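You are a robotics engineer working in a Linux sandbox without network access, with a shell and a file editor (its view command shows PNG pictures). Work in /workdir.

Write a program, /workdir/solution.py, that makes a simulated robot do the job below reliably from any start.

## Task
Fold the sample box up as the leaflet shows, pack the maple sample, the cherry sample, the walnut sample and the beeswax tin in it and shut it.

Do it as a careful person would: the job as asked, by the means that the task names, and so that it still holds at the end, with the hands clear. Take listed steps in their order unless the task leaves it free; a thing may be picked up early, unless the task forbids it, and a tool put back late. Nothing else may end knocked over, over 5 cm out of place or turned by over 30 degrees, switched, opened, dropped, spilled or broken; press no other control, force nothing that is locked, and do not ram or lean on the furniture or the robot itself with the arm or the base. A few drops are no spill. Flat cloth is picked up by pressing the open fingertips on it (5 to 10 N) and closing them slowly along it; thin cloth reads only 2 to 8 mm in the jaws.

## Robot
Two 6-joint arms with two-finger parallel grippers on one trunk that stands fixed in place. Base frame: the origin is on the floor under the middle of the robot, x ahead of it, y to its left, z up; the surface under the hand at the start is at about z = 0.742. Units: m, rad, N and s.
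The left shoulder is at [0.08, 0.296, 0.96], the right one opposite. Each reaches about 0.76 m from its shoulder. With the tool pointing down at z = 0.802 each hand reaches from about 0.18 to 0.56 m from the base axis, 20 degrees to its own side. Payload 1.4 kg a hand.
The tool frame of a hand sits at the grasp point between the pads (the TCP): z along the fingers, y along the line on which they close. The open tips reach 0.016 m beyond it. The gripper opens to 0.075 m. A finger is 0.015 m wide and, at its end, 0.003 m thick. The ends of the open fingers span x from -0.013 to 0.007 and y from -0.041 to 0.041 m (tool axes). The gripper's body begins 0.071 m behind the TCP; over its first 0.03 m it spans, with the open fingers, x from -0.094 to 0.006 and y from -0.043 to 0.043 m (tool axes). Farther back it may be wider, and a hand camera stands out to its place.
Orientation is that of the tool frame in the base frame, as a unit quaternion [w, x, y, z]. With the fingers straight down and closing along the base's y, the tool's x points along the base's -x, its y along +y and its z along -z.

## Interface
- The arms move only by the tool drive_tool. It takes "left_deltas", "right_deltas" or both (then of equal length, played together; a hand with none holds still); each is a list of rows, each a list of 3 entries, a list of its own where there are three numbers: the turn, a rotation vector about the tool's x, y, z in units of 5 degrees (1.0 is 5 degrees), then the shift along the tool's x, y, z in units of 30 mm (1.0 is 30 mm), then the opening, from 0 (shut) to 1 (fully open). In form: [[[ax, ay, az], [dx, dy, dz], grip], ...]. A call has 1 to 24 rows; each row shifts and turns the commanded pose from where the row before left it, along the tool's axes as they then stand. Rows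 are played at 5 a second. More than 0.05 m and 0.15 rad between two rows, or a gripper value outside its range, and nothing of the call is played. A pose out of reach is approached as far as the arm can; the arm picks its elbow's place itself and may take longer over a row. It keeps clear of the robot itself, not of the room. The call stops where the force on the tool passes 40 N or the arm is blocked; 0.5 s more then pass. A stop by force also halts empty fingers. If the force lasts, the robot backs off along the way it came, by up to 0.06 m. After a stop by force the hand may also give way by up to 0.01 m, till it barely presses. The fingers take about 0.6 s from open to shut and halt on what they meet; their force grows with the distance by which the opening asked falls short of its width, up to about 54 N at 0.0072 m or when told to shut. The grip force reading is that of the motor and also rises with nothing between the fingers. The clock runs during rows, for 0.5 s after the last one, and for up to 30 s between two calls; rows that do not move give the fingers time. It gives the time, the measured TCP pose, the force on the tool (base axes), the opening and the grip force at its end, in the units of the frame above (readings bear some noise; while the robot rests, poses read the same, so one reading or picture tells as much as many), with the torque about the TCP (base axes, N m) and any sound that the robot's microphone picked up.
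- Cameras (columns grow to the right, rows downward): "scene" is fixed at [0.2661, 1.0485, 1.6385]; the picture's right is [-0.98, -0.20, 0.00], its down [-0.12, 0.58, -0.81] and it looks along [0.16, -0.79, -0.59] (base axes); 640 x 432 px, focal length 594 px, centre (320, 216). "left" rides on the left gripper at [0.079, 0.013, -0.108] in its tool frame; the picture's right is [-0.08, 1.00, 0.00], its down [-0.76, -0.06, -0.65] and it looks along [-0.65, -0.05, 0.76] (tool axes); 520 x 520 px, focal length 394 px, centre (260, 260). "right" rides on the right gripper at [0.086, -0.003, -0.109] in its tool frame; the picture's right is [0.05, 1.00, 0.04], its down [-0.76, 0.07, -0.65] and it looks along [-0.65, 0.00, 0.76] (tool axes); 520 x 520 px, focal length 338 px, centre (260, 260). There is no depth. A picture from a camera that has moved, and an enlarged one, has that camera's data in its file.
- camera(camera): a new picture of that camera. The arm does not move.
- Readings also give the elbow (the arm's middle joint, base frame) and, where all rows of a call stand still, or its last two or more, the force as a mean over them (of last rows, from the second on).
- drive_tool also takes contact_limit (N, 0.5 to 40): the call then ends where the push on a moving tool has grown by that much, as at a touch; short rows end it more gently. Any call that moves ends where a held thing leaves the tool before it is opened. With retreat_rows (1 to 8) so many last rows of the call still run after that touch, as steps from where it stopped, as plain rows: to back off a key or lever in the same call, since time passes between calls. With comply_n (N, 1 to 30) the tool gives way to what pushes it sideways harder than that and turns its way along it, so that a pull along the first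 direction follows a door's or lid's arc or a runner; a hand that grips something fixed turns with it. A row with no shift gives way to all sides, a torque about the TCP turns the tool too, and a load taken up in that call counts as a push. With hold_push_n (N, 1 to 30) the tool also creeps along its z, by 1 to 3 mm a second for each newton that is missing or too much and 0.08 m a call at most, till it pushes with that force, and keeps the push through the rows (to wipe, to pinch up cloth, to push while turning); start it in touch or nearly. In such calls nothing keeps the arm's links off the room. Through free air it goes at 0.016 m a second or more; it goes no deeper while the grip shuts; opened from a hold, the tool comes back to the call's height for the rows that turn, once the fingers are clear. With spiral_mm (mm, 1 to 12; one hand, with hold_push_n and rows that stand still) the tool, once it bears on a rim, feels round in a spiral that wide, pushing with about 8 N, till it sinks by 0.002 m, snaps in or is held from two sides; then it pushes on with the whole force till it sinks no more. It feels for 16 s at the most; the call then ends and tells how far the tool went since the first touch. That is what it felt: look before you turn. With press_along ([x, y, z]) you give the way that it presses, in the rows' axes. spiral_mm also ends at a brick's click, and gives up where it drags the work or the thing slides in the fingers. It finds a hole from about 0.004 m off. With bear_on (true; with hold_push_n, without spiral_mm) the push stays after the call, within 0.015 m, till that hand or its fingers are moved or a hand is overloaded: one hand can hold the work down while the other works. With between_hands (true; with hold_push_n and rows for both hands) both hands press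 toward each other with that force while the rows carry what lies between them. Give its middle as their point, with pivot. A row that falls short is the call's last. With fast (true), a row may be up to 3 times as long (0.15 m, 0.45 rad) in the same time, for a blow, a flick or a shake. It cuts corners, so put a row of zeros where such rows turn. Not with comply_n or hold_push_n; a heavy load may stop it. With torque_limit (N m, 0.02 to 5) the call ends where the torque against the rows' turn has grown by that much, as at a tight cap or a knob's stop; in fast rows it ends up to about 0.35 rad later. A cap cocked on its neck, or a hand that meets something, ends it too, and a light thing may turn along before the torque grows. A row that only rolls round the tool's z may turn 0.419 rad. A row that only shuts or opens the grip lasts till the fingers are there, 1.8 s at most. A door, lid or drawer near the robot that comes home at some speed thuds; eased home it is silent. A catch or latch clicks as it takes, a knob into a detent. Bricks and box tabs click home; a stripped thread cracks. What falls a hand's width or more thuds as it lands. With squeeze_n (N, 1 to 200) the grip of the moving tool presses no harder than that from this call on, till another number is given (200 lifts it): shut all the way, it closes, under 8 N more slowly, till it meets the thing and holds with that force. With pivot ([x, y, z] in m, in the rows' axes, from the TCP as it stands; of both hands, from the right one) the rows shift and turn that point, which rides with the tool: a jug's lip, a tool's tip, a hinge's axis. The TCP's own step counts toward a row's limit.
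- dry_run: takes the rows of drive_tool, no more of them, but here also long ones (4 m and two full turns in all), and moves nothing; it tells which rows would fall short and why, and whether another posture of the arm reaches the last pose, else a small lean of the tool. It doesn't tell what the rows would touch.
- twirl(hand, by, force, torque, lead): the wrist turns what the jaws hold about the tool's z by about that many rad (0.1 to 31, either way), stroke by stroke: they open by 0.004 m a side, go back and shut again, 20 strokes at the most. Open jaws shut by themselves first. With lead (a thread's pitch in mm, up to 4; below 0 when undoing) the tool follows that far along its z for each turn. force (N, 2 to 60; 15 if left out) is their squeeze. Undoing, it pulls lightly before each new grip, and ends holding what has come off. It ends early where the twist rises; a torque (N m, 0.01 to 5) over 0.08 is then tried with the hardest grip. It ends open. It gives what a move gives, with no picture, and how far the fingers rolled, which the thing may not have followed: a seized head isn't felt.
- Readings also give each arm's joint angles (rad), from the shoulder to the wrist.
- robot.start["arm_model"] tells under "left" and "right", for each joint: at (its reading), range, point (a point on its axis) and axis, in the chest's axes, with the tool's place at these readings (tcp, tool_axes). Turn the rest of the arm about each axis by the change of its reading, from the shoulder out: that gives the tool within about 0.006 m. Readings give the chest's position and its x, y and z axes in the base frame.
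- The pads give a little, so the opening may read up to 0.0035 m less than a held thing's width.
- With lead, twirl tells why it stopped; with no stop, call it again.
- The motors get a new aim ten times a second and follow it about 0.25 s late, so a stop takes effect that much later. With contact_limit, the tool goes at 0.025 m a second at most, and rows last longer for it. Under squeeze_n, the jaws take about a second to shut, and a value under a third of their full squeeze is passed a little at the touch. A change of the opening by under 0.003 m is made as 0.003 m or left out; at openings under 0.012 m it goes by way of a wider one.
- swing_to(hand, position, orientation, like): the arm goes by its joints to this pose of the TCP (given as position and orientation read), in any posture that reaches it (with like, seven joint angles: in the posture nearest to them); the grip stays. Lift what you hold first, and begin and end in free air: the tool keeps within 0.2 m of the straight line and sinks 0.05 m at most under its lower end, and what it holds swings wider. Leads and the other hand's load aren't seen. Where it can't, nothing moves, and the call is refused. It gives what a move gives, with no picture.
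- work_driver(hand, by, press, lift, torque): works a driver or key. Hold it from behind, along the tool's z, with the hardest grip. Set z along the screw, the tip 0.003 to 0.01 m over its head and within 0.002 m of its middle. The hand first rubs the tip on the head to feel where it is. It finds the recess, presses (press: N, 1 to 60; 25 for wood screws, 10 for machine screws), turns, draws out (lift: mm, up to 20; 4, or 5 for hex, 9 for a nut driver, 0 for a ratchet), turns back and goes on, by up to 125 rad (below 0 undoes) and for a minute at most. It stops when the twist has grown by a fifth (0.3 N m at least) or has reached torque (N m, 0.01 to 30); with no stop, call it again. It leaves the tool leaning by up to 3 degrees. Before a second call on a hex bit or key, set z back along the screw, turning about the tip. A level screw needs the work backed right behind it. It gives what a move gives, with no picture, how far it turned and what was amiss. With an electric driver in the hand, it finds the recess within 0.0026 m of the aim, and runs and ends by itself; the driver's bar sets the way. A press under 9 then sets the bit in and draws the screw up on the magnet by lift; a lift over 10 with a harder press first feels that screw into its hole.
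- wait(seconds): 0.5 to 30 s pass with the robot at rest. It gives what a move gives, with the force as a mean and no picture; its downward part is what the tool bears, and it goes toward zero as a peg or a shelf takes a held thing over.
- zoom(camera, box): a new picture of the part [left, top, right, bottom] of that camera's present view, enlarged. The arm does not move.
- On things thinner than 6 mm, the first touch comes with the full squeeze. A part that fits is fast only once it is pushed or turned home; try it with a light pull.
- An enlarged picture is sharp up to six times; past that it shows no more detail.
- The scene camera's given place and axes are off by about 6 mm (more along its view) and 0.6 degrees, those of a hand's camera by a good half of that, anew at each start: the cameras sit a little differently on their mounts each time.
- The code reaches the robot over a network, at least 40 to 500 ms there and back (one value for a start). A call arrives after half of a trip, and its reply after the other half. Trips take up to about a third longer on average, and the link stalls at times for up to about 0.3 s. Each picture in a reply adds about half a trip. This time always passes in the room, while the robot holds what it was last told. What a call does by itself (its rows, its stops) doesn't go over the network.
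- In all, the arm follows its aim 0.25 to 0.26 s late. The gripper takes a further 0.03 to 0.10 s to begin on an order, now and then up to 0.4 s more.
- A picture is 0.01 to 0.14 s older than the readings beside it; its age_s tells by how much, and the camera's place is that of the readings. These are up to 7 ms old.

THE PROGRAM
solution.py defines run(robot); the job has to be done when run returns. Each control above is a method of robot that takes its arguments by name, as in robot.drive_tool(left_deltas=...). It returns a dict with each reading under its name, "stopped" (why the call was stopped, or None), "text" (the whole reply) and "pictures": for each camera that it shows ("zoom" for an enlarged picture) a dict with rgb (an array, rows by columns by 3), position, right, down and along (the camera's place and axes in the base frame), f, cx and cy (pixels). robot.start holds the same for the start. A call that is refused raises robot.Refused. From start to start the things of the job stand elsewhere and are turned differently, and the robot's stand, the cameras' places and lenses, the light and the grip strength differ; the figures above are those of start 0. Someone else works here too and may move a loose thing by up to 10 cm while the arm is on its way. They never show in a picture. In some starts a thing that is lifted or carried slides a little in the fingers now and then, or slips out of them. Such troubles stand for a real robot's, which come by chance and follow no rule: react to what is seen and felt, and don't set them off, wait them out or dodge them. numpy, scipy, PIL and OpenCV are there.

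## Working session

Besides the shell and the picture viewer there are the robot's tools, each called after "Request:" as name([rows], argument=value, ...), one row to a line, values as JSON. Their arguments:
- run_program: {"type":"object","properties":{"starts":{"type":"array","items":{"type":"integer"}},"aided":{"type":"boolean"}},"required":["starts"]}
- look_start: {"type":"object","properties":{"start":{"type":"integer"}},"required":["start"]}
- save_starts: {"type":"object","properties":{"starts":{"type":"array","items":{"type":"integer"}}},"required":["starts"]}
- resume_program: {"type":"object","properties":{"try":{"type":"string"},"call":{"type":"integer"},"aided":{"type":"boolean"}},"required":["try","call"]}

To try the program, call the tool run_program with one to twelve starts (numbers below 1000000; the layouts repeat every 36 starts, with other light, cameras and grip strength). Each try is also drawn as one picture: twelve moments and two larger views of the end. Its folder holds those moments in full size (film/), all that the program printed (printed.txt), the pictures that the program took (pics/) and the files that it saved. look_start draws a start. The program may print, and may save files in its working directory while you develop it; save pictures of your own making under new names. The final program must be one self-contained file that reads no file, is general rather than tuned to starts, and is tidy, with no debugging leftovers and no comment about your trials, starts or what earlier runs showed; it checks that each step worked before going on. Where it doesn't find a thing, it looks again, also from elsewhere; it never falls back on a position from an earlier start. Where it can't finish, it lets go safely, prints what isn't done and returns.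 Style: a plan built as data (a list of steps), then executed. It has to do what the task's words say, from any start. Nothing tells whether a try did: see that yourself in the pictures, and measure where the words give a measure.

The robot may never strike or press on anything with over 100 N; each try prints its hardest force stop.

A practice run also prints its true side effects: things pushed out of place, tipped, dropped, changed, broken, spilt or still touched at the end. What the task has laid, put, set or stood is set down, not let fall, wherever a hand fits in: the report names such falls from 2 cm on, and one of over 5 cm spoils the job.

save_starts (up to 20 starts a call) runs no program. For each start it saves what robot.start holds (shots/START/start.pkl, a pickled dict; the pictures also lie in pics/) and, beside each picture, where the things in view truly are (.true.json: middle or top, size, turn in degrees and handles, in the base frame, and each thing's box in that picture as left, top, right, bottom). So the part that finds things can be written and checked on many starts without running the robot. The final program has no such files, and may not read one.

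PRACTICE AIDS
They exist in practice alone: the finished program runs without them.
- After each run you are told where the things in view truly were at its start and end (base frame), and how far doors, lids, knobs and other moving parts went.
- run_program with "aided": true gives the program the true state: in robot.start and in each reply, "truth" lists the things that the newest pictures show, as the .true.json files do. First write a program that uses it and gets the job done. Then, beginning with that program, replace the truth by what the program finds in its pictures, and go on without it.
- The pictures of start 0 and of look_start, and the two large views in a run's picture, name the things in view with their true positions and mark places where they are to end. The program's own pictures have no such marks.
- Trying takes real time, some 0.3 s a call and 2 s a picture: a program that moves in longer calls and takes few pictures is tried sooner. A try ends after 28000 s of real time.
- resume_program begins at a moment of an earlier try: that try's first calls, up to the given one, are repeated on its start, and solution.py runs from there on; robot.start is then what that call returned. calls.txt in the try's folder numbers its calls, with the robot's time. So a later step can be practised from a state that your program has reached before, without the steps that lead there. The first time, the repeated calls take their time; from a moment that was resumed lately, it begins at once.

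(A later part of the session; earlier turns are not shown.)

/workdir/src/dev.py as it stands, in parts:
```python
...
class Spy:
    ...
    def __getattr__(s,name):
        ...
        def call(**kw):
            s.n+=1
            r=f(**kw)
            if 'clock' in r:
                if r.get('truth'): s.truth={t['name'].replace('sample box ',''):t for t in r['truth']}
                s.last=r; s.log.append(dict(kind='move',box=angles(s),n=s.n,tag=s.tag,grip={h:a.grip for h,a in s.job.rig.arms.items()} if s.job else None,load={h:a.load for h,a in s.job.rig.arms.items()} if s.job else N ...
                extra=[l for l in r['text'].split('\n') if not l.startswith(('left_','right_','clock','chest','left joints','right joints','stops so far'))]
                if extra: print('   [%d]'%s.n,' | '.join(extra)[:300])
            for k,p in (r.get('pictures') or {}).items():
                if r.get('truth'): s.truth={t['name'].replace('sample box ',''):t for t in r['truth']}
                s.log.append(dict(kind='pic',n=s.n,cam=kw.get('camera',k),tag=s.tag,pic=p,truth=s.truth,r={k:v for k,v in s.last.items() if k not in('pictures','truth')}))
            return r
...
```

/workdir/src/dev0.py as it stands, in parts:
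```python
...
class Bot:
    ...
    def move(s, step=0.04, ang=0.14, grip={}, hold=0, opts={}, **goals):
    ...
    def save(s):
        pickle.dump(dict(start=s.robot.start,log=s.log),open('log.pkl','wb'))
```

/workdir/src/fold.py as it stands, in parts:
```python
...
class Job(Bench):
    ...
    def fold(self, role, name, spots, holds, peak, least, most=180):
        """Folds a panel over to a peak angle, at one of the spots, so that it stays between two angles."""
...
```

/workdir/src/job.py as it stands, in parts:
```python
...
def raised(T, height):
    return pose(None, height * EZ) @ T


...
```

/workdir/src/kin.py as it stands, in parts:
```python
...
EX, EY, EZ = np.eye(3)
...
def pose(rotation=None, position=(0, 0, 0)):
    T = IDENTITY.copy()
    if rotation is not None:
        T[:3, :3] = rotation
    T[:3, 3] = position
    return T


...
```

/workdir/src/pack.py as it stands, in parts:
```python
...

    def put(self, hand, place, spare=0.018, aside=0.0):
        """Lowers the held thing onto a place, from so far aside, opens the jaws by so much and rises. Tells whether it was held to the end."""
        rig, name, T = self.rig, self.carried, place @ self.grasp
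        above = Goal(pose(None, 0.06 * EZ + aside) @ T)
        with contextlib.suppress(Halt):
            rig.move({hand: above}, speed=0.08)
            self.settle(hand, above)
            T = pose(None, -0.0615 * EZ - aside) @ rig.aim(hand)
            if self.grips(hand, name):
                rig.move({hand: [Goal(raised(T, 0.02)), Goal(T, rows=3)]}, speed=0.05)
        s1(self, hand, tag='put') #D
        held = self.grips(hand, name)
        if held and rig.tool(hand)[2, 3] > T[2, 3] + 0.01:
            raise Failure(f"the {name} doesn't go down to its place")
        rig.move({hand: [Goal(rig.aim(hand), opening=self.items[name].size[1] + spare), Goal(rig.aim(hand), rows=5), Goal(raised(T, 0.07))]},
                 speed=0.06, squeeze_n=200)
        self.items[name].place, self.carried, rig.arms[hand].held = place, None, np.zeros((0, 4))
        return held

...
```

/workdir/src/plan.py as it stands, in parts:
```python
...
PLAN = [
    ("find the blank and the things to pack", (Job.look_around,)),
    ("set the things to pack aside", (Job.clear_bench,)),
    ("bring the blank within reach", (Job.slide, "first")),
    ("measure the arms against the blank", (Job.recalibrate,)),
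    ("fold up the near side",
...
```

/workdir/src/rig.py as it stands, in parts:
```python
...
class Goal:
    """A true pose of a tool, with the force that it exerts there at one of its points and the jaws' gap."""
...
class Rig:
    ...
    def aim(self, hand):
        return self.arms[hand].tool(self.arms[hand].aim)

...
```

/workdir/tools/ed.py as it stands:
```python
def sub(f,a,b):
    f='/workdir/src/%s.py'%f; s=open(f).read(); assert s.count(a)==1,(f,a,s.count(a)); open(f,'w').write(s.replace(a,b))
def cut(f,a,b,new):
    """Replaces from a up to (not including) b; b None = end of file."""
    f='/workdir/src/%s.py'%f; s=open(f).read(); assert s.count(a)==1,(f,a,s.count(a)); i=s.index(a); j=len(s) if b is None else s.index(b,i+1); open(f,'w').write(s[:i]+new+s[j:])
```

```bash
cd /workdir && cat > /tmp/e.py <<'EOF'
exec(open('tools/ed.py').read())
sub('pack','''        rig.move({hand: [Goal(rig.aim(hand), opening=self.items[name].size[1] + spare), Goal(rig.aim(hand), rows=5), Goal(raised(T, 0.07))]},
                 speed=0.06, squeeze_n=200)
''','''        down, up = (pose(None, -0.5 * aside) @ end for end in (rig.aim(hand), raised(T, 0.07)))
        rig.move({hand: [Goal(down, opening=self.items[name].size[1] + spare), Goal(down, rows=5), Goal(up)]}, speed=0.06, squeeze_n=200)
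''')
sub('pack','aside=0.0)','aside=0 * EZ)')
sub('dev',"""                s.log.append(dict(kind='pic',n=s.n,""","""                import os; os.makedirs('rgb',exist_ok=True); np.save('rgb/%d_%s.npy'%(s.n,k),p['rgb']); p=dict(p,rgb=np.asarray(np.load('rgb/%d_%s.npy'%(s.n,k),mmap_mode='r')))
                s.log.append(dict(kind='pic',n=s.n,""")
sub('dev',"""open('log.pkl','wb'))""","""open('log.pkl','wb'),protocol=5); import shutil; shutil.rmtree('rgb',ignore_errors=True)""")
s=open('src/kin.py').read()
open('src/kin.py','w').write('''"""Folds the sample box up from its flat blank, packs the three wood samples and the beeswax tin in it, and shuts it.

The blank serves as a target to calibrate the soft arms and the cameras. A model of the box, with an angle for each
crease, is fitted to new pictures around every fold. The job itself is the list PLAN at the end of this file.
"""

'''+s)
EOF
python3 /tmp/e.py; ulimit -n; cat src/plan.py
```

```text
20000


# ---------------------------------------------------------------- the plan

def spots(nearers, lidwards, best, per_cm=2.5):
    """Places on the box (cost, mm nearer, mm lidward), dearer with their distance from the best one."""
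    return [(per_cm * np.hypot(u - best[0], v - best[1]) / 10, u, v) for u in nearers for v in lidwards]


def walls(names, alongs, best):
    """Places at which to clasp these walls, in mm along them."""
    across = {"near side": 96.5, "far side": -96.5, "front wall": -78, "flap": 285.5}
    return {name: [(abs(along - best) / 10, *((across[name], along) if name in SIDES else (along, across[name])))
                   for along in alongs] for name in names}


SIDES = ("near side", "far side")
LAGS = (0, 0.3, 0.6, 0.9)
FRONT_WALL = walls(["front wall"], (-30, 0, 30), 0)
ON_BASE = spots((-35, 0, 35), (15, 40, 60), (0, 0))
ON_LID = spots((-35, 0, 35), (155, 175, 200), (0, 210))
ALONG_MIDDLE = spots((0,), (50, 110, 160, 210), (0, 50), 0.4)
ALONG_SIDE = spots((0,), (-68, -45, -20), (0, 0), 1.5)
ALONG_WING = spots((0,), (235, 252), (0, 225), 1.5)
ALONG_FLAP = spots((-40, 0, 40), (300,), (0, 300), 1.5)

NEAR_SIDE = walls(["near side"], (-62, -40, -20), 0)
TO_FRONT, TO_BACK = (Job.haul, "front", NEAR_SIDE), (Job.haul, "back", FRONT_WALL)
ABOUT_FRONT, ABOUT_BACK = (*TO_FRONT, 0.022), (*TO_BACK, 0.022)

# Each step: what it does, then its moves, each a method with its arguments. A move whose work is done already is passed over.
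PLAN = [
    ("find the blank and the things to pack", (Job.look_around,)),
    ("set the things to pack aside", (Job.clear_bench,)),
    ("bring the blank within reach", (Job.slide, "first")),
    ("measure the arms against the blank", (Job.recalibrate,)),
    ("fold up the near side",
     (Job.slide, "first"),
     (Job.prise, "near side", spots((0,), (45, 64), (0, 50), 1), spots((0,), (-61, -50), (0, -50), 1)),
     (Job.fold, "front", "near side", ALONG_SIDE, ON_BASE, 157, 78)),
    ("fold up the far side",
     TO_FRONT,
     (Job.lever, "front", "far side", spots((-120, -128), (30, 50, 68), (-110, 30), 3), NEAR_SIDE, 46, LAGS),
     (Job.fold, "front", "far side", ALONG_SIDE, ON_BASE, 166, 84),
     (Job.fold, "front", "near side", ALONG_SIDE, ON_BASE, 160, 84)),
    ("start the front ears' creases",
     ABOUT_FRONT,
     (Job.twist, "far front ear", ALONG_MIDDLE),
     (Job.twist, "near front ear", ALONG_MIDDLE)),
    ("start the wall top's crease",
     ABOUT_FRONT,
     (Job.lever, "lid", "wall top", spots((-30, 0, 30), (-129,), (0, -129), 1), walls(SIDES, (0, 20, 40, 62), 20), 45, LAGS)),
    ("turn in the front ears",
     ABOUT_FRONT,
     (Job.nip, "front", "far front ear", ALONG_MIDDLE),
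     (Job.nip, "front", "near front ear", ALONG_MIDDLE)),
    ("roll the front wall over the ears and lock it", ABOUT_FRONT, (Job.roll_front, ON_BASE)),
    ("turn in the back ears",
     TO_BACK,
     (Job.nip, "lid", "far back ear", walls(["near side", "front wall"], (-45, -20), 0)),
     (Job.nip, "lid", "near back ear", walls(["far side", "front wall"], (-45, -20), 0))),
    ("start the flap's crease",
     ABOUT_BACK,
     (Job.lever, "front", "flap", spots((-40, 0, 40), (304, 312), (0, 300), 1), walls(SIDES, (-30, 0, 30, 55), 30), 42, LAGS)),
    ("start the near wing's crease",
     (Job.haul, "wing", FRONT_WALL),
     (Job.lever, "front", "near wing", spots((114, 122), (200, 225, 250), (105, 215), 2),
      walls(["far side", "front wall"], (-30, 0, 30), 0), 46)),
    ("start the far wing's crease",
     ABOUT_BACK,
     (Job.lever, "front", "far wing", spots((-114, -122), (200, 225, 250), (-105, 215), 2),
      walls(["near side", "front wall"], (0, 30, 60), 20), 43)),
    ("fold up the back wall", TO_BACK, (Job.raise_back, FRONT_WALL)),
    ("fold in the wings and the flap",
     ABOUT_BACK,
     (Job.lay_back, FRONT_WALL),
     (Job.fold, "lid", "near wing", ALONG_WING, ON_LID, 177, 88, 96),
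     (Job.fold, "lid", "far wing", ALONG_WING, ON_LID, 177, 88, 96),
     (Job.fold, "lid", "flap", ALONG_FLAP, ON_LID, 88, 37)),
    ("lift the lid off the table", TO_BACK, (Job.hoist, "back wall", ON_BASE, walls(["flap"], (-30, 0, 30), 0), 46)),
    ("pack the maple sample", ABOUT_BACK, (Job.pack, "maple sample")),
    ("pack the cherry sample", ABOUT_BACK, (Job.pack, "cherry sample"), (Job.close_ranks,)),
    ("pack the walnut sample", ABOUT_BACK, (Job.pack, "walnut sample")),
    ("pack the beeswax tin", ABOUT_BACK, (Job.pack, "beeswax tin")),
    ("shut the lid", ABOUT_BACK, (Job.tuck_flap,), (Job.press_lid,)),
]


def run(robot):
    job = Job(robot)
    for number, (words, *moves) in enumerate(PLAN):
        if not job.carry_out(words, moves):
            print("Not done: " + "; ".join(step[0] for step in PLAN[number:]) + ".")
            break
    else:
        print("The box is folded, packed and shut.")
    job.carry_out("take the hands away", [(Job.back_off,)])
```

Request:
run_program(starts=[85,92,95,99,102,103,104,105,106,107,108,117], aided=true)

```text
start 85: the program ran to its end; ended at 1391 s after 741 calls; force stops 0; side effects: none; picture: runs/136_start85/film.png
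truly, at the start (base frame, m): sample box middle [0.386, 0.07, 0.74], turned -169.0 degrees; maple sample middle [0.331, 0.426, 0.748], turned 90.0 degrees; sample box inside top [0.386, 0.068, 0.742], turned -169.0 degrees; cherry sample middle [0.544, 0.328, 0.748], turned 69.0 degrees; walnut sample middle [0.403, 0.304, 0.748], turned -4.0 degrees; beeswax tin middle [0.62, -0.409, 0.748], turned 121.0 degrees; sample box right back ear middle [0.287, -0.058, 0.74], turned to 0.0 degrees (shut 90.0, open 0.0); sample box right side middle [0.266, 0.046, 0.74], turned to 0.0 degrees (shut 90.0, open 0.0); sample box back wall middle [0.407, -0.035, 0.74], turned to -0.0 degrees (shut 90.0, open 0.0); sample box right lid wing middle [0.318, -0.16, 0.74], turned to 0.0 degrees (shut 90.0, open 0.0); sample box right front ear middle [0.245, 0.152, 0.74], turned to -0.0 degrees (shut 90.0, open 0.0); sample box lid middle [0.427, -0.135, 0.74], turned to 0.0 degrees (shut 90.0, open 0.0); sample box front wall middle [0.365, 0.175, 0.74], turned to -0.0 degrees (shut 90.0, open 0.0); sample box wall top middle [0.36, 0.204, 0.74], turned to -0.0 degrees (shut 90.0, open 0.0); sample box left back ear middle [0.527, -0.011, 0.74], turned to 0.0 degrees (shut 90.0, open 0.0); sample box left side middle [0.506, 0.094, 0.74], turned to 0.0 degrees (shut 90.0, open 0.0)
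truly, at the end (base frame, m): sample box middle [0.382, 0.002, 0.74], turned 180.0 degrees; sample box right back ear middle [0.314, -0.076, 0.766], turned to 89.5 degrees (shut 90.0, open 0.0); sample box right front ear middle [0.316, 0.08, 0.766], turned to 89.6 degrees (shut 90.0, open 0.0); sample box wall top middle [0.383, 0.08, 0.792], turned to 82.5 degrees (shut 90.0, open 0.0); sample box back wall middle [0.382, -0.081, 0.766], turned to 87.7 degrees (shut 90.0, open 0.0); sample box front wall middle [0.383, 0.083, 0.766], turned to 89.5 degrees (shut 90.0, open 0.0); sample box inner wall middle [0.383, 0.076, 0.767], turned to 96.7 degrees (shut 90.0, open 0.0); sample box lid flap middle [0.383, 0.072, 0.764], turned to 85.0 degrees (shut 90.0, open 0.0); sample box right lid wing middle [0.291, -0.003, 0.768], turned to 92.3 degrees (shut 90.0, open 0.0); sample box right side middle [0.286, 0.002, 0.766], turned to 90.4 degrees (shut 90.0, open 0.0); sample box lid middle [0.382, -0.006, 0.788], turned to 94.8 degrees (shut 90.0, open 0.0)
truly, parts that move: sample box right back ear turns from 90 (shut) to 0 (open) degrees: 0 at the start, -48.3 to 167.1 on the way, 89.5 at the end; sample box right side turns from 90 (shut) to 0 (open) degrees: 0 at the start, 0 to 151.9 on the way, 90.4 at the end; sample box back wall turns from 90 (shut) to 0 (open) degrees: -0 at the start, -8.8 to 90.5 on the way, 87.7 at the end; sample box right lid wing turns from 90 (shut) to 0 (open) degrees: 0 at the start, -0.1 to 172 on the way, 92.3 at the end; sample box right front ear turns from 90 (shut) to 0 (open) degrees: -0 at the start, -40.7 to 170.7 on the way, 89.6 at the end; sample box lid turns from 90 (shut) to 0 (open) degrees: 0 at the start,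 -2.7 to 94.8 on the way, 94.8 at the end; sample box front wall turns from 90 (shut) to 0 (open) degrees: -0 at the start, -0.1 to 90.6 on the way, 89.5 at the end; sample box wall top turns from 90 (shut) to 0 (open) degrees: -0 at the start, -0 to 97.7 on the way, 82.5 at the end
.7 lbe=89.5 lf=85 rbe=89.5 rfe=89.6 rlw=92.3 rs=90.4 wt=82.5 box [0.382, 0.002, 0.74] 180.0 tilt 0

start 92: the program ran to its end; ended at 1519 s after 783 calls; force stops 0; side effects: none; picture: runs/136_start92/film.png
truly, at the start (base frame, m): sample box middle [0.436, 0.103, 0.744], turned 167.0 degrees; maple sample middle [0.342, 0.42, 0.752], turned -141.0 degrees; sample box inside top [0.436, 0.101, 0.746], turned 167.0 degrees; cherry sample middle [0.625, 0.38, 0.752], turned -87.0 degrees; walnut sample middle [0.497, 0.425, 0.752], turned 114.0 degrees; beeswax tin middle [0.486, -0.268, 0.753], turned -101.0 degrees; sample box right back ear middle [0.294, 0.025, 0.744], turned to 0.0 degrees (shut 90.0, open 0.0); sample box right lid wing middle [0.281, -0.08, 0.744], turned to 0.0 degrees (shut 90.0, open 0.0); sample box right front ear middle [0.341, 0.234, 0.744], turned to -0.0 degrees (shut 90.0, open 0.0); sample box back wall middle [0.413, -0.002, 0.744], turned to -0.0 degrees (shut 90.0, open 0.0); sample box lid middle [0.391, -0.102, 0.744], turned to 0.0 degrees (shut 90.0, open 0.0); sample box right side middle [0.317, 0.129, 0.744], turned to 0.0 degrees (shut 90.0, open 0.0); sample box inner wall middle [0.472, 0.263, 0.744], turned to -0.0 degrees (shut 90.0, open 0.0); sample box wall top middle [0.466, 0.236, 0.744], turned to -0.0 degrees (shut 90.0, open 0.0); sample box front wall middle [0.46, 0.207, 0.744], turned to -0.0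 degrees (shut 90.0, open 0.0); sample box lid flap middle [0.37, -0.197, 0.744], turned to 0.0 degrees (shut 90.0, open 0.0)
truly, at the end (base frame, m): sample box middle [0.389, -0.007, 0.744], turned -178.0 degrees; sample box back wall middle [0.392, -0.089, 0.77], turned to 87.7 degrees (shut 90.0, open 0.0); sample box wall top middle [0.387, 0.072, 0.796], turned to 79.2 degrees (shut 90.0, open 0.0); sample box front wall middle [0.387, 0.075, 0.77], turned to 89.6 degrees (shut 90.0, open 0.0); sample box right lid wing middle [0.298, -0.014, 0.772], turned to 91.5 degrees (shut 90.0, open 0.0); sample box inner wall middle [0.387, 0.068, 0.771], turned to 99.9 degrees (shut 90.0, open 0.0); sample box right side middle [0.293, -0.009, 0.77], turned to 90.9 degrees (shut 90.0, open 0.0); sample box lid flap middle [0.387, 0.063, 0.767], turned to 85.0 degrees (shut 90.0, open 0.0); sample box lid middle [0.389, -0.014, 0.792], turned to 94.8 degrees (shut 90.0, open 0.0)
truly, parts that move: sample box right back ear turns from 90 (shut) to 0 (open) degrees: 0 at the start, -44.5 to 168.2 on the way, 89.5 at the end; sample box right lid wing turns from 90 (shut) to 0 (open) degrees: 0 at the start, 0 to 172 on the way, 91.5 at the end; sample box right front ear turns from 90 (shut) to 0 (open) degrees: -0 at the start, -37.2 to 167.6 on the way, 89.6 at the end; sample box back wall turns from 90 (shut) to 0 (open) degrees: -0 at the start, -8.7 to 90.5 on the way, 87.7 at the end; sample box lid turns from 90 (shut) to 0 (open) degrees: 0 at the start, -2.4 to 94.8 on the way, 94.8 at the end; sample box right side turns from 90 (shut) to 0 (open) degrees: 0 at the start, 0 to 150.9 on the way, 90.9 at the end; sample box inner wall turns from 90 (shut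) to 0 (open) degrees: -0 at the start, -0 to 110.2 on the way, 99.9 at the end; sample box wall top turns from 90 (shut) to 0 (open) degrees: -0 at the start, -0 to 98.1 on the way, 79.2 at the end
lbe=89.5 lf=85 rbe=89.5 rfe=89.6 rlw=91.5 rs=90.9 wt=79.2 box [0.389, -0.007, 0.744] -178.0 tilt 0

start 95: the program ran to its end; ended at 1521 s after 724 calls; force stops 0; side effects: none; picture: runs/136_start95/film.png
truly, at the start (base frame, m): sample box middle [0.413, 0.062, 0.742], turned -172.0 degrees; maple sample middle [0.621, 0.225, 0.75], turned 70.0 degrees; sample box inside top [0.413, 0.06, 0.744], turned -172.0 degrees; cherry sample middle [0.506, 0.387, 0.75], turned -74.0 degrees; walnut sample middle [0.402, 0.336, 0.75], turned -149.0 degrees; beeswax tin middle [0.541, -0.367, 0.751], turned -25.0 degrees; sample box inner wall middle [0.39, 0.225, 0.742], turned to -0.0 degrees (shut 90.0, open 0.0); sample box wall top middle [0.394, 0.196, 0.742], turned to -0.0 degrees (shut 90.0, open 0.0); sample box front wall middle [0.398, 0.168, 0.742], turned to -0.0 degrees (shut 90.0, open 0.0); sample box right back ear middle [0.307, -0.061, 0.742], turned to 0.0 degrees (shut 90.0, open 0.0); sample box right front ear middle [0.278, 0.151, 0.742], turned to -0.0 degrees (shut 90.0, open 0.0); sample box right lid wing middle [0.332, -0.164, 0.742], turned to 0.0 degrees (shut 90.0, open 0.0); sample box left front ear middle [0.519, 0.185, 0.742], turned to -0.0 degrees (shut 90.0, open 0.0); sample box right side middle [0.292, 0.045, 0.742], turned to 0.0 degrees (shut 90.0, open 0.0); sample box back wall middle [0.428, -0.045, 0.742], turned to -0.0 degrees (shut 90.0, open 0.0); sample box lid middle [0.442, -0.146, 0.742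], turned to 0.0 degrees (shut 90.0, open 0.0)
truly, at the end (base frame, m): sample box middle [0.394, -0.009, 0.742], turned -178.0 degrees; sample box right back ear middle [0.33, -0.09, 0.768], turned to 89.5 degrees (shut 90.0, open 0.0); sample box right front ear middle [0.324, 0.066, 0.768], turned to 89.6 degrees (shut 90.0, open 0.0); sample box back wall middle [0.398, -0.092, 0.768], turned to 87.7 degrees (shut 90.0, open 0.0); sample box wall top middle [0.391, 0.069, 0.794], turned to 79.0 degrees (shut 90.0, open 0.0); sample box right lid wing middle [0.302, -0.018, 0.77], turned to 89.8 degrees (shut 90.0, open 0.0); sample box front wall middle [0.391, 0.073, 0.768], turned to 89.6 degrees (shut 90.0, open 0.0); sample box right side middle [0.298, -0.013, 0.768], turned to 89.7 degrees (shut 90.0, open 0.0); sample box inner wall middle [0.391, 0.066, 0.769], turned to 100.1 degrees (shut 90.0, open 0.0); sample box lid flap middle [0.391, 0.061, 0.765], turned to 85.0 degrees (shut 90.0, open 0.0); sample box lid middle [0.395, -0.016, 0.79], turned to 94.8 degrees (shut 90.0, open 0.0)
truly, parts that move: sample box inner wall turns from 90 (shut) to 0 (open) degrees: -0 at the start, -0 to 109.8 on the way, 100.1 at the end; sample box wall top turns from 90 (shut) to 0 (open) degrees: -0 at the start, -0 to 98.3 on the way, 79 at the end; sample box front wall turns from 90 (shut) to 0 (open) degrees: -0 at the start, -0.1 to 90.6 on the way, 89.6 at the end; sample box right back ear turns from 90 (shut) to 0 (open) degrees: 0 at the start, -46.5 to 170.7 on the way, 89.5 at the end; sample box right front ear turns from 90 (shut) to 0 (open) degrees: -0 at the start, -39.3 to 169.4 on the way, 89.6 at the end; sample box right lid wing turns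 from 90 (shut) to 0 (open) degrees: 0 at the start, 0 to 172 on the way, 89.8 at the end; sample box left front ear turns from 90 (shut) to 0 (open) degrees: -0 at the start, -70.6 to 165.7 on the way, 89.6 at the end; sample box right side turns from 90 (shut) to 0 (open) degrees: 0 at the start, 0 to 151.3 on the way, 89.7 at the end
1 lid=94.8 lf=85 rbe=89.5 rfe=89.6 rlw=89.8 rs=89.7 wt=79 box [0.394, -0.009, 0.742] -178.0 tilt 0

start 99: the program ran to its end; ended at 1497 s after 825 calls; force stops 2, the hardest at 40 N; side effects: none; picture: runs/136_start99/film.png
truly, at the start (base frame, m): sample box middle [0.387, 0.259, 0.739], turned -176.0 degrees; maple sample middle [0.623, 0.387, 0.746], turned 94.0 degrees; sample box inside top [0.388, 0.257, 0.74], turned -176.0 degrees; cherry sample middle [0.602, 0.555, 0.746], turned 133.0 degrees; walnut sample middle [0.368, 0.584, 0.746], turned 52.0 degrees; beeswax tin middle [0.432, -0.102, 0.747], turned -141.0 degrees; sample box right lid wing middle [0.293, 0.038, 0.739], turned to 0.0 degrees (shut 90.0, open 0.0); sample box right back ear middle [0.274, 0.143, 0.739], turned to 0.0 degrees (shut 90.0, open 0.0); sample box lid middle [0.404, 0.05, 0.739], turned to 0.0 degrees (shut 90.0, open 0.0); sample box lid flap middle [0.411, -0.047, 0.739], turned to 0.0 degrees (shut 90.0, open 0.0); sample box back wall middle [0.396, 0.152, 0.739], turned to -0.0 degrees (shut 90.0, open 0.0); sample box inner wall middle [0.375, 0.423, 0.739], turned to -0.0 degrees (shut 90.0, open 0.0); sample box right front ear middle [0.257, 0.356, 0.739], turned to -0.0 degrees (shut 90.0, open 0.0); sample box wall top middle [0.377, 0.394, 0.739], turned to -0.0 degrees (shut 90.0, open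 0.0); sample box front wall middle [0.379, 0.366, 0.739], turned to -0.0 degrees (shut 90.0, open 0.0); sample box right side middle [0.266, 0.249, 0.739], turned to 0.0 degrees (shut 90.0, open 0.0)
truly, at the end (base frame, m): sample box middle [0.397, 0.006, 0.739], turned 175.0 degrees; sample box wall top middle [0.403, 0.084, 0.79], turned to 85.2 degrees (shut 90.0, open 0.0); sample box right back ear middle [0.322, -0.066, 0.764], turned to 89.5 degrees (shut 90.0, open 0.0); sample box front wall middle [0.404, 0.087, 0.765], turned to 89.5 degrees (shut 90.0, open 0.0); sample box inner wall middle [0.403, 0.08, 0.765], turned to 93.9 degrees (shut 90.0, open 0.0); sample box lid flap middle [0.403, 0.076, 0.762], turned to 84.9 degrees (shut 90.0, open 0.0); sample box back wall middle [0.39, -0.076, 0.765], turned to 87.7 degrees (shut 90.0, open 0.0); sample box right side middle [0.301, 0.014, 0.765], turned to 90.3 degrees (shut 90.0, open 0.0); sample box right lid wing middle [0.304, 0.009, 0.767], turned to 89.2 degrees (shut 90.0, open 0.0); sample box lid middle [0.396, -0.001, 0.787], turned to 94.8 degrees (shut 90.0, open 0.0)
truly, parts that move: sample box right lid wing turns from 90 (shut) to 0 (open) degrees: 0 at the start, -0.1 to 172 on the way, 89.2 at the end; sample box right back ear turns from 90 (shut) to 0 (open) degrees: 0 at the start, -43 to 167.6 on the way, 89.5 at the end; sample box lid turns from 90 (shut) to 0 (open) degrees: 0 at the start, -4 to 94.8 on the way, 94.8 at the end; sample box lid flap turns from 90 (shut) to 0 (open) degrees: 0 at the start, 0 to 99.2 on the way, 84.9 at the end; sample box back wall turns from 90 (shut) to 0 (open) degrees: -0 at the start, -10.6 to 90.5 on the way, 87.7 at the end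; sample box inner wall turns from 90 (shut) to 0 (open) degrees: -0 at the start, -0 to 109.2 on the way, 93.9 at the end; sample box right front ear turns from 90 (shut) to 0 (open) degrees: -0 at the start, -56.3 to 167.3 on the way, 89.6 at the end; sample box wall top turns from 90 (shut) to 0 (open) degrees: -0 at the start, -0 to 98.5 on the way, 85.2 at the end
lfe=89.6 lf=84.9 rbe=89.5 rfe=89.6 rlw=89.2 rs=90.3 wt=85.2 box [0.397, 0.006, 0.739] 175.0 tilt 0

start 102: the program ran to its end; ended at 1635 s after 714 calls; force stops 0; side effects: none; picture: runs/136_start102/film.png
truly, at the start (base frame, m): sample box middle [0.374, 0.158, 0.737], turned 160.0 degrees; maple sample middle [0.434, 0.499, 0.744], turned 114.0 degrees; sample box inside top [0.373, 0.157, 0.739], turned 160.0 degrees; cherry sample middle [0.571, 0.445, 0.744], turned 175.0 degrees; walnut sample middle [0.31, 0.452, 0.744], turned 98.0 degrees; beeswax tin middle [0.566, -0.253, 0.745], turned 55.0 degrees; sample box lid middle [0.303, -0.038, 0.737], turned to -0.0 degrees (shut 90.0, open 0.0); sample box back wall middle [0.337, 0.058, 0.737], turned to -0.0 degrees (shut 90.0, open 0.0); sample box right lid wing middle [0.197, -0.003, 0.737], turned to 0.0 degrees (shut 90.0, open 0.0); sample box right back ear middle [0.223, 0.1, 0.737], turned to 0.0 degrees (shut 90.0, open 0.0); sample box lid flap middle [0.269, -0.13, 0.737], turned to 0.0 degrees (shut 90.0, open 0.0); sample box left lid wing middle [0.406, -0.079, 0.737], turned to 0.0 degrees (shut 90.0, open 0.0); sample box right side middle [0.259, 0.2, 0.737], turned to 0.0 degrees (shut 90.0, open 0.0); sample box left back ear middle [0.452, 0.016, 0.737], turned to 0.0 degrees (shut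 90.0, open 0.0); sample box right front ear middle [0.296, 0.301, 0.737], turned to -0.0 degrees (shut 90.0, open 0.0); sample box inner wall middle [0.43, 0.313, 0.737], turned to -0.0 degrees (shut 90.0, open 0.0)
truly, at the end (base frame, m): sample box middle [0.398, 0.012, 0.737], turned 179.0 degrees; sample box right back ear middle [0.329, -0.066, 0.763], turned to 89.5 degrees (shut 90.0, open 0.0); sample box wall top middle [0.399, 0.091, 0.789], turned to 82.0 degrees (shut 90.0, open 0.0); sample box front wall middle [0.399, 0.094, 0.763], turned to 89.5 degrees (shut 90.0, open 0.0); sample box inner wall middle [0.399, 0.087, 0.764], turned to 97.1 degrees (shut 90.0, open 0.0); sample box lid flap middle [0.399, 0.082, 0.761], turned to 85.0 degrees (shut 90.0, open 0.0); sample box back wall middle [0.397, -0.07, 0.763], turned to 87.7 degrees (shut 90.0, open 0.0); sample box right side middle [0.301, 0.013, 0.763], turned to 89.7 degrees (shut 90.0, open 0.0); sample box right lid wing middle [0.307, 0.008, 0.765], turned to 92.4 degrees (shut 90.0, open 0.0)
truly, parts that move: sample box lid turns from 90 (shut) to 0 (open) degrees: -0 at the start, -1.8 to 94.8 on the way, 94.8 at the end; sample box back wall turns from 90 (shut) to 0 (open) degrees: -0 at the start, -7.9 to 90.5 on the way, 87.7 at the end; sample box right lid wing turns from 90 (shut) to 0 (open) degrees: 0 at the start, 0 to 172 on the way, 92.4 at the end; sample box right back ear turns from 90 (shut) to 0 (open) degrees: 0 at the start, -44.3 to 170.2 on the way, 89.5 at the end; sample box lid flap turns from 90 (shut) to 0 (open) degrees: 0 at the start, 0 to 100.7 on the way, 85 at the end; sample box left lid wing turns from 90 (shut) to 0 (open) degrees: 0 at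 the start, 0 to 172 on the way, 93.1 at the end; sample box right side turns from 90 (shut) to 0 (open) degrees: 0 at the start, 0 to 150.7 on the way, 89.7 at the end; sample box left back ear turns from 90 (shut) to 0 (open) degrees: 0 at the start, -27.9 to 166.8 on the way, 89.6 at the end
7.1 lfe=89.6 lf=85 rbe=89.5 rfe=89.6 rlw=92.4 rs=89.7 wt=82 box [0.398, 0.012, 0.737] 179.0 tilt 0

start 103: the program ran to its end; ended at 1388 s after 769 calls; force stops 1, the hardest at 40 N; side effects: none; picture: runs/136_start103/film.png
truly, at the start (base frame, m): sample box middle [0.47, -0.13, 0.744], turned 155.0 degrees; maple sample middle [0.389, 0.223, 0.752], turned -100.0 degrees; sample box inside top [0.469, -0.131, 0.745], turned 155.0 degrees; cherry sample middle [0.593, 0.186, 0.752], turned -101.0 degrees; walnut sample middle [0.41, 0.391, 0.752], turned 161.0 degrees; beeswax tin middle [0.525, -0.53, 0.753], turned 91.0 degrees; sample box lid flap middle [0.342, -0.408, 0.744], turned to 0.0 degrees (shut 90.0, open 0.0); sample box right lid wing middle [0.28, -0.276, 0.744], turned to 0.0 degrees (shut 90.0, open 0.0); sample box lid middle [0.382, -0.32, 0.744], turned to 0.0 degrees (shut 90.0, open 0.0); sample box left lid wing middle [0.482, -0.369, 0.744], turned to 0.0 degrees (shut 90.0, open 0.0); sample box back wall middle [0.425, -0.227, 0.744], turned to -0.0 degrees (shut 90.0, open 0.0); sample box right back ear middle [0.315, -0.175, 0.744], turned to 0.0 degrees (shut 90.0, open 0.0); sample box left back ear middle [0.536, -0.278, 0.744], turned to 0.0 degrees (shut 90.0, open 0.0)
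truly, at the end (base frame, m): sample box middle [0.4, -0.002, 0.744], turned -178.0 degrees; maple sample middle [0.372, 0.041, 0.755], turned 1.0 degrees; sample box wall top middle [0.398, 0.076, 0.795], turned to 83.2 degrees (shut 90.0, open 0.0); sample box back wall middle [0.403, -0.085, 0.77], turned to 87.5 degrees (shut 90.0, open 0.0); sample box front wall middle [0.398, 0.08, 0.77], turned to 89.5 degrees (shut 90.0, open 0.0); sample box inner wall middle [0.398, 0.073, 0.771], turned to 96.8 degrees (shut 90.0, open 0.0); sample box lid flap middle [0.398, 0.068, 0.773], turned to 86.1 degrees (shut 90.0, open 0.0); sample box right lid wing middle [0.309, -0.009, 0.775], turned to 91.3 degrees (shut 90.0, open 0.0); sample box right side middle [0.304, -0.005, 0.77], turned to 90.1 degrees (shut 90.0, open 0.0); sample box lid middle [0.401, -0.009, 0.795], turned to 92.8 degrees (shut 90.0, open 0.0)
truly, parts that move: sample box lid flap turns from 90 (shut) to 0 (open) degrees: 0 at the start, 0 to 92.4 on the way, 86.1 at the end; sample box right lid wing turns from 90 (shut) to 0 (open) degrees: 0 at the start, 0 to 172 on the way, 91.3 at the end; sample box lid turns from 90 (shut) to 0 (open) degrees: 0 at the start, -2.9 to 92.8 on the way, 92.8 at the end; sample box left lid wing turns from 90 (shut) to 0 (open) degrees: 0 at the start, 0 to 172 on the way, 93.3 at the end; sample box back wall turns from 90 (shut) to 0 (open) degrees: -0 at the start, -9.7 to 90.5 on the way, 87.5 at the end; sample box right back ear turns from 90 (shut) to 0 (open) degrees: 0 at the start, -60 to 168.3 on the way, 89.5 at the end; sample box left back ear turns from 90 (shut) to 0 (open) degrees: 0 at the start, -42.6 to 168.7 on the way, 89.5 at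 the end; sample box right side turns from 90 (shut) to 0 (open) degrees: 0 at the start, 0 to 155.4 on the way, 90.1 at the end
lid=92.8 lf=86.1 rbe=89.5 rfe=89.6 rlw=91.3 rs=90.1 wt=83.2 box [0.4, -0.002, 0.744] -178.0 tilt 0

start 104: the program ran to its end; ended at 1392 s after 719 calls; force stops 0; side effects: none; picture: runs/136_start104/film.png
truly, at the start (base frame, m): sample box middle [0.388, -0.053, 0.745], turned 6.0 degrees; maple sample middle [0.513, 0.242, 0.752], turned 101.0 degrees; sample box inside top [0.387, -0.052, 0.747], turned 6.0 degrees; cherry sample middle [0.239, 0.339, 0.752], turned 90.0 degrees; walnut sample middle [0.359, 0.412, 0.752], turned 167.0 degrees; beeswax tin middle [0.584, -0.23, 0.754], turned -117.0 degrees; sample box lid flap middle [0.354, 0.252, 0.745], turned to 0.0 degrees (shut 90.0, open 0.0); sample box left side middle [0.266, -0.067, 0.745], turned to 0.0 degrees (shut 90.0, open 0.0); sample box left front ear middle [0.278, -0.174, 0.745], turned to -0.0 degrees (shut 90.0, open 0.0); sample box front wall middle [0.399, -0.16, 0.745], turned to -0.0 degrees (shut 90.0, open 0.0); sample box wall top middle [0.403, -0.189, 0.745], turned to -0.0 degrees (shut 90.0, open 0.0); sample box lid middle [0.364, 0.155, 0.745], turned to 0.0 degrees (shut 90.0, open 0.0); sample box left back ear middle [0.254, 0.039, 0.745], turned to 0.0 degrees (shut 90.0, open 0.0); sample box back wall middle [0.376, 0.053, 0.745], turned to -0.0 degrees (shut 90.0, open 0.0); sample box inner wall middle [0.406, -0.217, 0.745], turned to -0.0 degrees (shut 90.0, open 0.0); sample box left lid wing middle [0.253, 0.146, 0.745], turned to 0.0 degrees (shut 90.0, open 0.0)
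truly, at the end (base frame, m): sample box middle [0.396, -0.014, 0.745], turned 3.0 degrees; maple sample middle [0.369, -0.063, 0.755], turned 3.0 degrees; cherry sample middle [0.368, -0.021, 0.755], turned 3.0 degrees; walnut sample middle [0.392, 0.036, 0.755], turned -176.0 degrees; beeswax tin middle [0.45, -0.029, 0.757], turned 66.0 degrees; sample box wall top middle [0.401, -0.092, 0.797], turned to 83.3 degrees (shut 90.0, open 0.0); sample box left back ear middle [0.324, 0.061, 0.77], turned to 89.5 degrees (shut 90.0, open 0.0); sample box front wall middle [0.401, -0.095, 0.771], turned to 89.5 degrees (shut 90.0, open 0.0); sample box inner wall middle [0.401, -0.088, 0.772], turned to 95.8 degrees (shut 90.0, open 0.0); sample box lid flap middle [0.4, -0.084, 0.768], turned to 85.0 degrees (shut 90.0, open 0.0); sample box back wall middle [0.392, 0.069, 0.771], turned to 87.7 degrees (shut 90.0, open 0.0); sample box left side middle [0.3, -0.019, 0.771], turned to 90.4 degrees (shut 90.0, open 0.0); sample box left lid wing middle [0.305, -0.014, 0.773], turned to 91.3 degrees (shut 90.0, open 0.0); sample box right back ear middle [0.459, 0.068, 0.77], turned to 89.5 degrees (shut 90.0, open 0.0); sample box lid middle [0.396, -0.007, 0.793], turned to 94.8 degrees (shut 90.0, open 0.0)
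truly, parts that move: sample box lid flap turns from 90 (shut) to 0 (open) degrees: 0 at the start, 0 to 96.2 on the way, 85 at the end; sample box left side turns from 90 (shut) to 0 (open) degrees: 0 at the start, 0 to 150.9 on the way, 90.4 at the end; sample box left front ear turns from 90 (shut) to 0 (open) degrees: -0 at the start, -36.9 to 169.5 on the way, 89.6 at the end; sample box front wall turns from 90 (shut) to 0 (open) degrees: -0 at the start, -0.1 to 90.9 on the way, 89.5 at the end; sample box wall top turns from 90 (shut) to 0 (open) degrees: -0 at the start, -0 to 97.5 on the way, 83.3 at the end; sample box lid turns from 90 (shut) to 0 (open) degrees: 0 at the start, -2.7 to 94.8 on the way, 94.8 at the end; sample box left back ear turns from 90 (shut) to 0 (open) degrees: 0 at the start, -44.6 to 170.4 on the way, 89.5 at the end; sample box back wall turns from 90 (shut) to 0 (open) degrees: -0 at the start, -9.4 to 90.5 on the way, 87.7 at the end
.8 lbe=89.5 lfe=89.6 llw=91.3 ls=90.4 lf=85 rfe=89.6 wt=83.3 box [0.396, -0.014, 0.745] 3.0 tilt 0

start 105: the program ran to its end; ended at 1569 s after 704 calls; force stops 0; side effects: none; picture: runs/136_start105/film.png
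truly, at the start (base frame, m): sample box middle [0.4, 0.123, 0.741], turned -161.0 degrees; maple sample middle [0.44, 0.413, 0.748], turned -64.0 degrees; sample box inside top [0.401, 0.122, 0.742], turned -161.0 degrees; cherry sample middle [0.283, 0.439, 0.748], turned -177.0 degrees; walnut sample middle [0.528, 0.575, 0.748], turned -13.0 degrees; beeswax tin middle [0.436, -0.27, 0.749], turned -29.0 degrees; sample box right back ear middle [0.319, -0.017, 0.741], turned to 0.0 degrees (shut 90.0, open 0.0); sample box right side middle [0.284, 0.084, 0.741], turned to 0.0 degrees (shut 90.0, open 0.0); sample box right lid wing middle [0.362, -0.114, 0.741], turned to 0.0 degrees (shut 90.0, open 0.0); sample box back wall middle [0.435, 0.022, 0.741], turned to -0.0 degrees (shut 90.0, open 0.0); sample box right front ear middle [0.25, 0.186, 0.741], turned to -0.0 degrees (shut 90.0, open 0.0); sample box lid middle [0.467, -0.075, 0.741], turned to 0.0 degrees (shut 90.0, open 0.0); sample box front wall middle [0.366, 0.225, 0.741], turned to -0.0 degrees (shut 90.0, open 0.0); sample box wall top middle [0.357, 0.252, 0.741], turned to -0.0 degrees (shut 90.0, open 0.0); sample box inner wall middle [0.348, 0.279, 0.741], turned to -0.0 degrees (shut 90.0, open 0.0); sample box left back ear middle [0.55, 0.061, 0.741], turned to 0.0 degrees (shut 90.0, open 0.0)
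truly, at the end (base frame, m): sample box middle [0.392, 0.0, 0.741], turned -179.0 degrees; sample box right front ear middle [0.323, 0.076, 0.766], turned to 89.6 degrees (shut 90.0, open 0.0); sample box wall top middle [0.39, 0.078, 0.792], turned to 84.9 degrees (shut 90.0, open 0.0); sample box front wall middle [0.39, 0.081, 0.766], turned to 89.5 degrees (shut 90.0, open 0.0); sample box back wall middle [0.394, -0.083, 0.766], turned to 87.7 degrees (shut 90.0, open 0.0); sample box inner wall middle [0.39, 0.074, 0.767], turned to 94.2 degrees (shut 90.0, open 0.0); sample box lid flap middle [0.39, 0.07, 0.764], turned to 85.0 degrees (shut 90.0, open 0.0); sample box right lid wing middle [0.301, -0.007, 0.769], turned to 93.1 degrees (shut 90.0, open 0.0); sample box right side middle [0.295, -0.003, 0.766], turned to 90.1 degrees (shut 90.0, open 0.0); sample box lid middle [0.392, -0.007, 0.788], turned to 94.8 degrees (shut 90.0, open 0.0)
truly, parts that move: sample box right back ear turns from 90 (shut) to 0 (open) degrees: 0 at the start, -49.2 to 168.9 on the way, 89.5 at the end; sample box right side turns from 90 (shut) to 0 (open) degrees: 0 at the start, 0 to 152.1 on the way, 90.1 at the end; sample box right lid wing turns from 90 (shut) to 0 (open) degrees: 0 at the start, 0 to 172 on the way, 93.1 at the end; sample box back wall turns from 90 (shut) to 0 (open) degrees: -0 at the start, -10.8 to 90.5 on the way, 87.7 at the end; sample box right front ear turns from 90 (shut) to 0 (open) degrees: -0 at the start, -42.6 to 169.3 on the way, 89.6 at the end; sample box lid turns from 90 (shut) to 0 (open) degrees: 0 at the start, -4.1 to 94.8 on the way, 94.8 at the end; sample box front wall turns from 90 (shut) to 0 (open) degrees: -0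 at the start, -0.1 to 90.7 on the way, 89.5 at the end; sample box wall top turns from 90 (shut) to 0 (open) degrees: -0 at the start, -0 to 97.6 on the way, 84.9 at the end
.2 lfe=89.6 lf=85 rbe=89.5 rfe=89.6 rlw=93.1 rs=90.1 wt=84.9 box [0.392, 0.0, 0.741] -179.0 tilt 0

start 106: the program ran to its end; ended at 1599 s after 738 calls; force stops 1, the hardest at 40 N; side effects: none; picture: runs/136_start106/film.png
truly, at the start (base frame, m): sample box middle [0.446, 0.095, 0.741], turned 166.0 degrees; maple sample middle [0.382, 0.389, 0.748], turned -22.0 degrees; sample box inside top [0.446, 0.094, 0.742], turned 166.0 degrees; cherry sample middle [0.536, 0.406, 0.748], turned 105.0 degrees; walnut sample middle [0.666, 0.391, 0.748], turned -163.0 degrees; beeswax tin middle [0.503, -0.456, 0.749], turned 104.0 degrees; sample box lid flap middle [0.375, -0.203, 0.741], turned to 0.0 degrees (shut 90.0, open 0.0); sample box left lid wing middle [0.505, -0.138, 0.741], turned to 0.0 degrees (shut 90.0, open 0.0); sample box lid middle [0.398, -0.108, 0.741], turned to 0.0 degrees (shut 90.0, open 0.0); sample box right front ear middle [0.353, 0.228, 0.741], turned to -0.0 degrees (shut 90.0, open 0.0); sample box right lid wing middle [0.288, -0.085, 0.741], turned to 0.0 degrees (shut 90.0, open 0.0); sample box inner wall middle [0.485, 0.255, 0.741], turned to -0.0 degrees (shut 90.0, open 0.0)
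truly, at the end (base frame, m): sample box middle [0.392, -0.001, 0.741], turned 180.0 degrees; sample box right front ear middle [0.325, 0.078, 0.766], turned to 89.6 degrees (shut 90.0, open 0.0); sample box wall top middle [0.392, 0.078, 0.792], turned to 85.7 degrees (shut 90.0, open 0.0); sample box front wall middle [0.392, 0.081, 0.766], turned to 89.5 degrees (shut 90.0, open 0.0); sample box inner wall middle [0.392, 0.074, 0.767], turned to 94.6 degrees (shut 90.0, open 0.0); sample box back wall middle [0.392, -0.083, 0.766], turned to 87.7 degrees (shut 90.0, open 0.0); sample box lid flap middle [0.392, 0.07, 0.764], turned to 83.6 degrees (shut 90.0, open 0.0); sample box right side middle [0.296, -0.001, 0.766], turned to 90.5 degrees (shut 90.0, open 0.0); sample box right lid wing middle [0.301, -0.005, 0.768], turned to 91.5 degrees (shut 90.0, open 0.0); sample box lid middle [0.392, -0.008, 0.788], turned to 94.8 degrees (shut 90.0, open 0.0)
truly, parts that move: sample box lid flap turns from 90 (shut) to 0 (open) degrees: 0 at the start, 0 to 100.5 on the way, 83.6 at the end; sample box left lid wing turns from 90 (shut) to 0 (open) degrees: 0 at the start, 0 to 172 on the way, 93.5 at the end; sample box lid turns from 90 (shut) to 0 (open) degrees: 0 at the start, -4.1 to 94.8 on the way, 94.8 at the end; sample box right front ear turns from 90 (shut) to 0 (open) degrees: -0 at the start, -40.2 to 168.6 on the way, 89.6 at the end; sample box right lid wing turns from 90 (shut) to 0 (open) degrees: 0 at the start, -0.1 to 172 on the way, 91.5 at the end; sample box inner wall turns from 90 (shut) to 0 (open) degrees: -0 at the start, -0 to 109.5 on the way, 94.6 at the end; sample box right side turns from 90 (shut) to 0 (open) degrees: 0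 at the start, 0 to 151.5 on the way, 90.5 at the end; sample box wall top turns from 90 (shut) to 0 (open) degrees: -0 at the start, -0 to 97.9 on the way, 85.7 at the end
fe=89.6 lf=83.6 rbe=89.5 rfe=89.6 rlw=91.5 rs=90.5 wt=85.7 box [0.392, -0.001, 0.741] 180.0 tilt 0

start 107: the program ran to its end; ended at 1528 s after 709 calls; force stops 0; side effects: none; picture: runs/136_start107/film.png
truly, at the start (base frame, m): sample box middle [0.337, 0.087, 0.736], turned -172.0 degrees; maple sample middle [0.287, 0.439, 0.744], turned -153.0 degrees; sample box inside top [0.338, 0.086, 0.737], turned -172.0 degrees; cherry sample middle [0.458, 0.302, 0.744], turned -100.0 degrees; walnut sample middle [0.297, 0.558, 0.744], turned -160.0 degrees; beeswax tin middle [0.492, -0.332, 0.744], turned -86.0 degrees; sample box right side middle [0.216, 0.071, 0.736], turned to 0.0 degrees (shut 90.0, open 0.0); sample box right back ear middle [0.231, -0.035, 0.736], turned to 0.0 degrees (shut 90.0, open 0.0); sample box back wall middle [0.352, -0.019, 0.736], turned to -0.0 degrees (shut 90.0, open 0.0); sample box inner wall middle [0.315, 0.25, 0.736], turned to -0.0 degrees (shut 90.0, open 0.0); sample box right front ear middle [0.202, 0.177, 0.736], turned to -0.0 degrees (shut 90.0, open 0.0); sample box wall top middle [0.319, 0.222, 0.736], turned to -0.0 degrees (shut 90.0, open 0.0); sample box front wall middle [0.323, 0.194, 0.736], turned to -0.0 degrees (shut 90.0, open 0.0); sample box right lid wing middle [0.256, -0.138, 0.736], turned to 0.0 degrees (shut 90.0, open 0.0); sample box lid middle [0.366, -0.12, 0.736], turned to 0.0 degrees (shut 90.0, open 0.0); sample box left side middle [0.458, 0.104, 0.736], turned to 0.0 degrees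 (shut 90.0, open 0.0)
truly, at the end (base frame, m): sample box middle [0.39, 0.005, 0.736], turned -179.0 degrees; sample box right back ear middle [0.324, -0.076, 0.761], turned to 89.5 degrees (shut 90.0, open 0.0); sample box wall top middle [0.388, 0.083, 0.787], turned to 84.9 degrees (shut 90.0, open 0.0); sample box front wall middle [0.388, 0.086, 0.762], turned to 89.5 degrees (shut 90.0, open 0.0); sample box back wall middle [0.392, -0.078, 0.762], turned to 87.7 degrees (shut 90.0, open 0.0); sample box inner wall middle [0.388, 0.079, 0.762], turned to 94.4 degrees (shut 90.0, open 0.0); sample box lid flap middle [0.388, 0.075, 0.759], turned to 84.9 degrees (shut 90.0, open 0.0); sample box right lid wing middle [0.299, -0.002, 0.764], turned to 92.2 degrees (shut 90.0, open 0.0); sample box right side middle [0.294, 0.002, 0.762], turned to 90.1 degrees (shut 90.0, open 0.0); sample box lid middle [0.39, -0.003, 0.784], turned to 94.8 degrees (shut 90.0, open 0.0)
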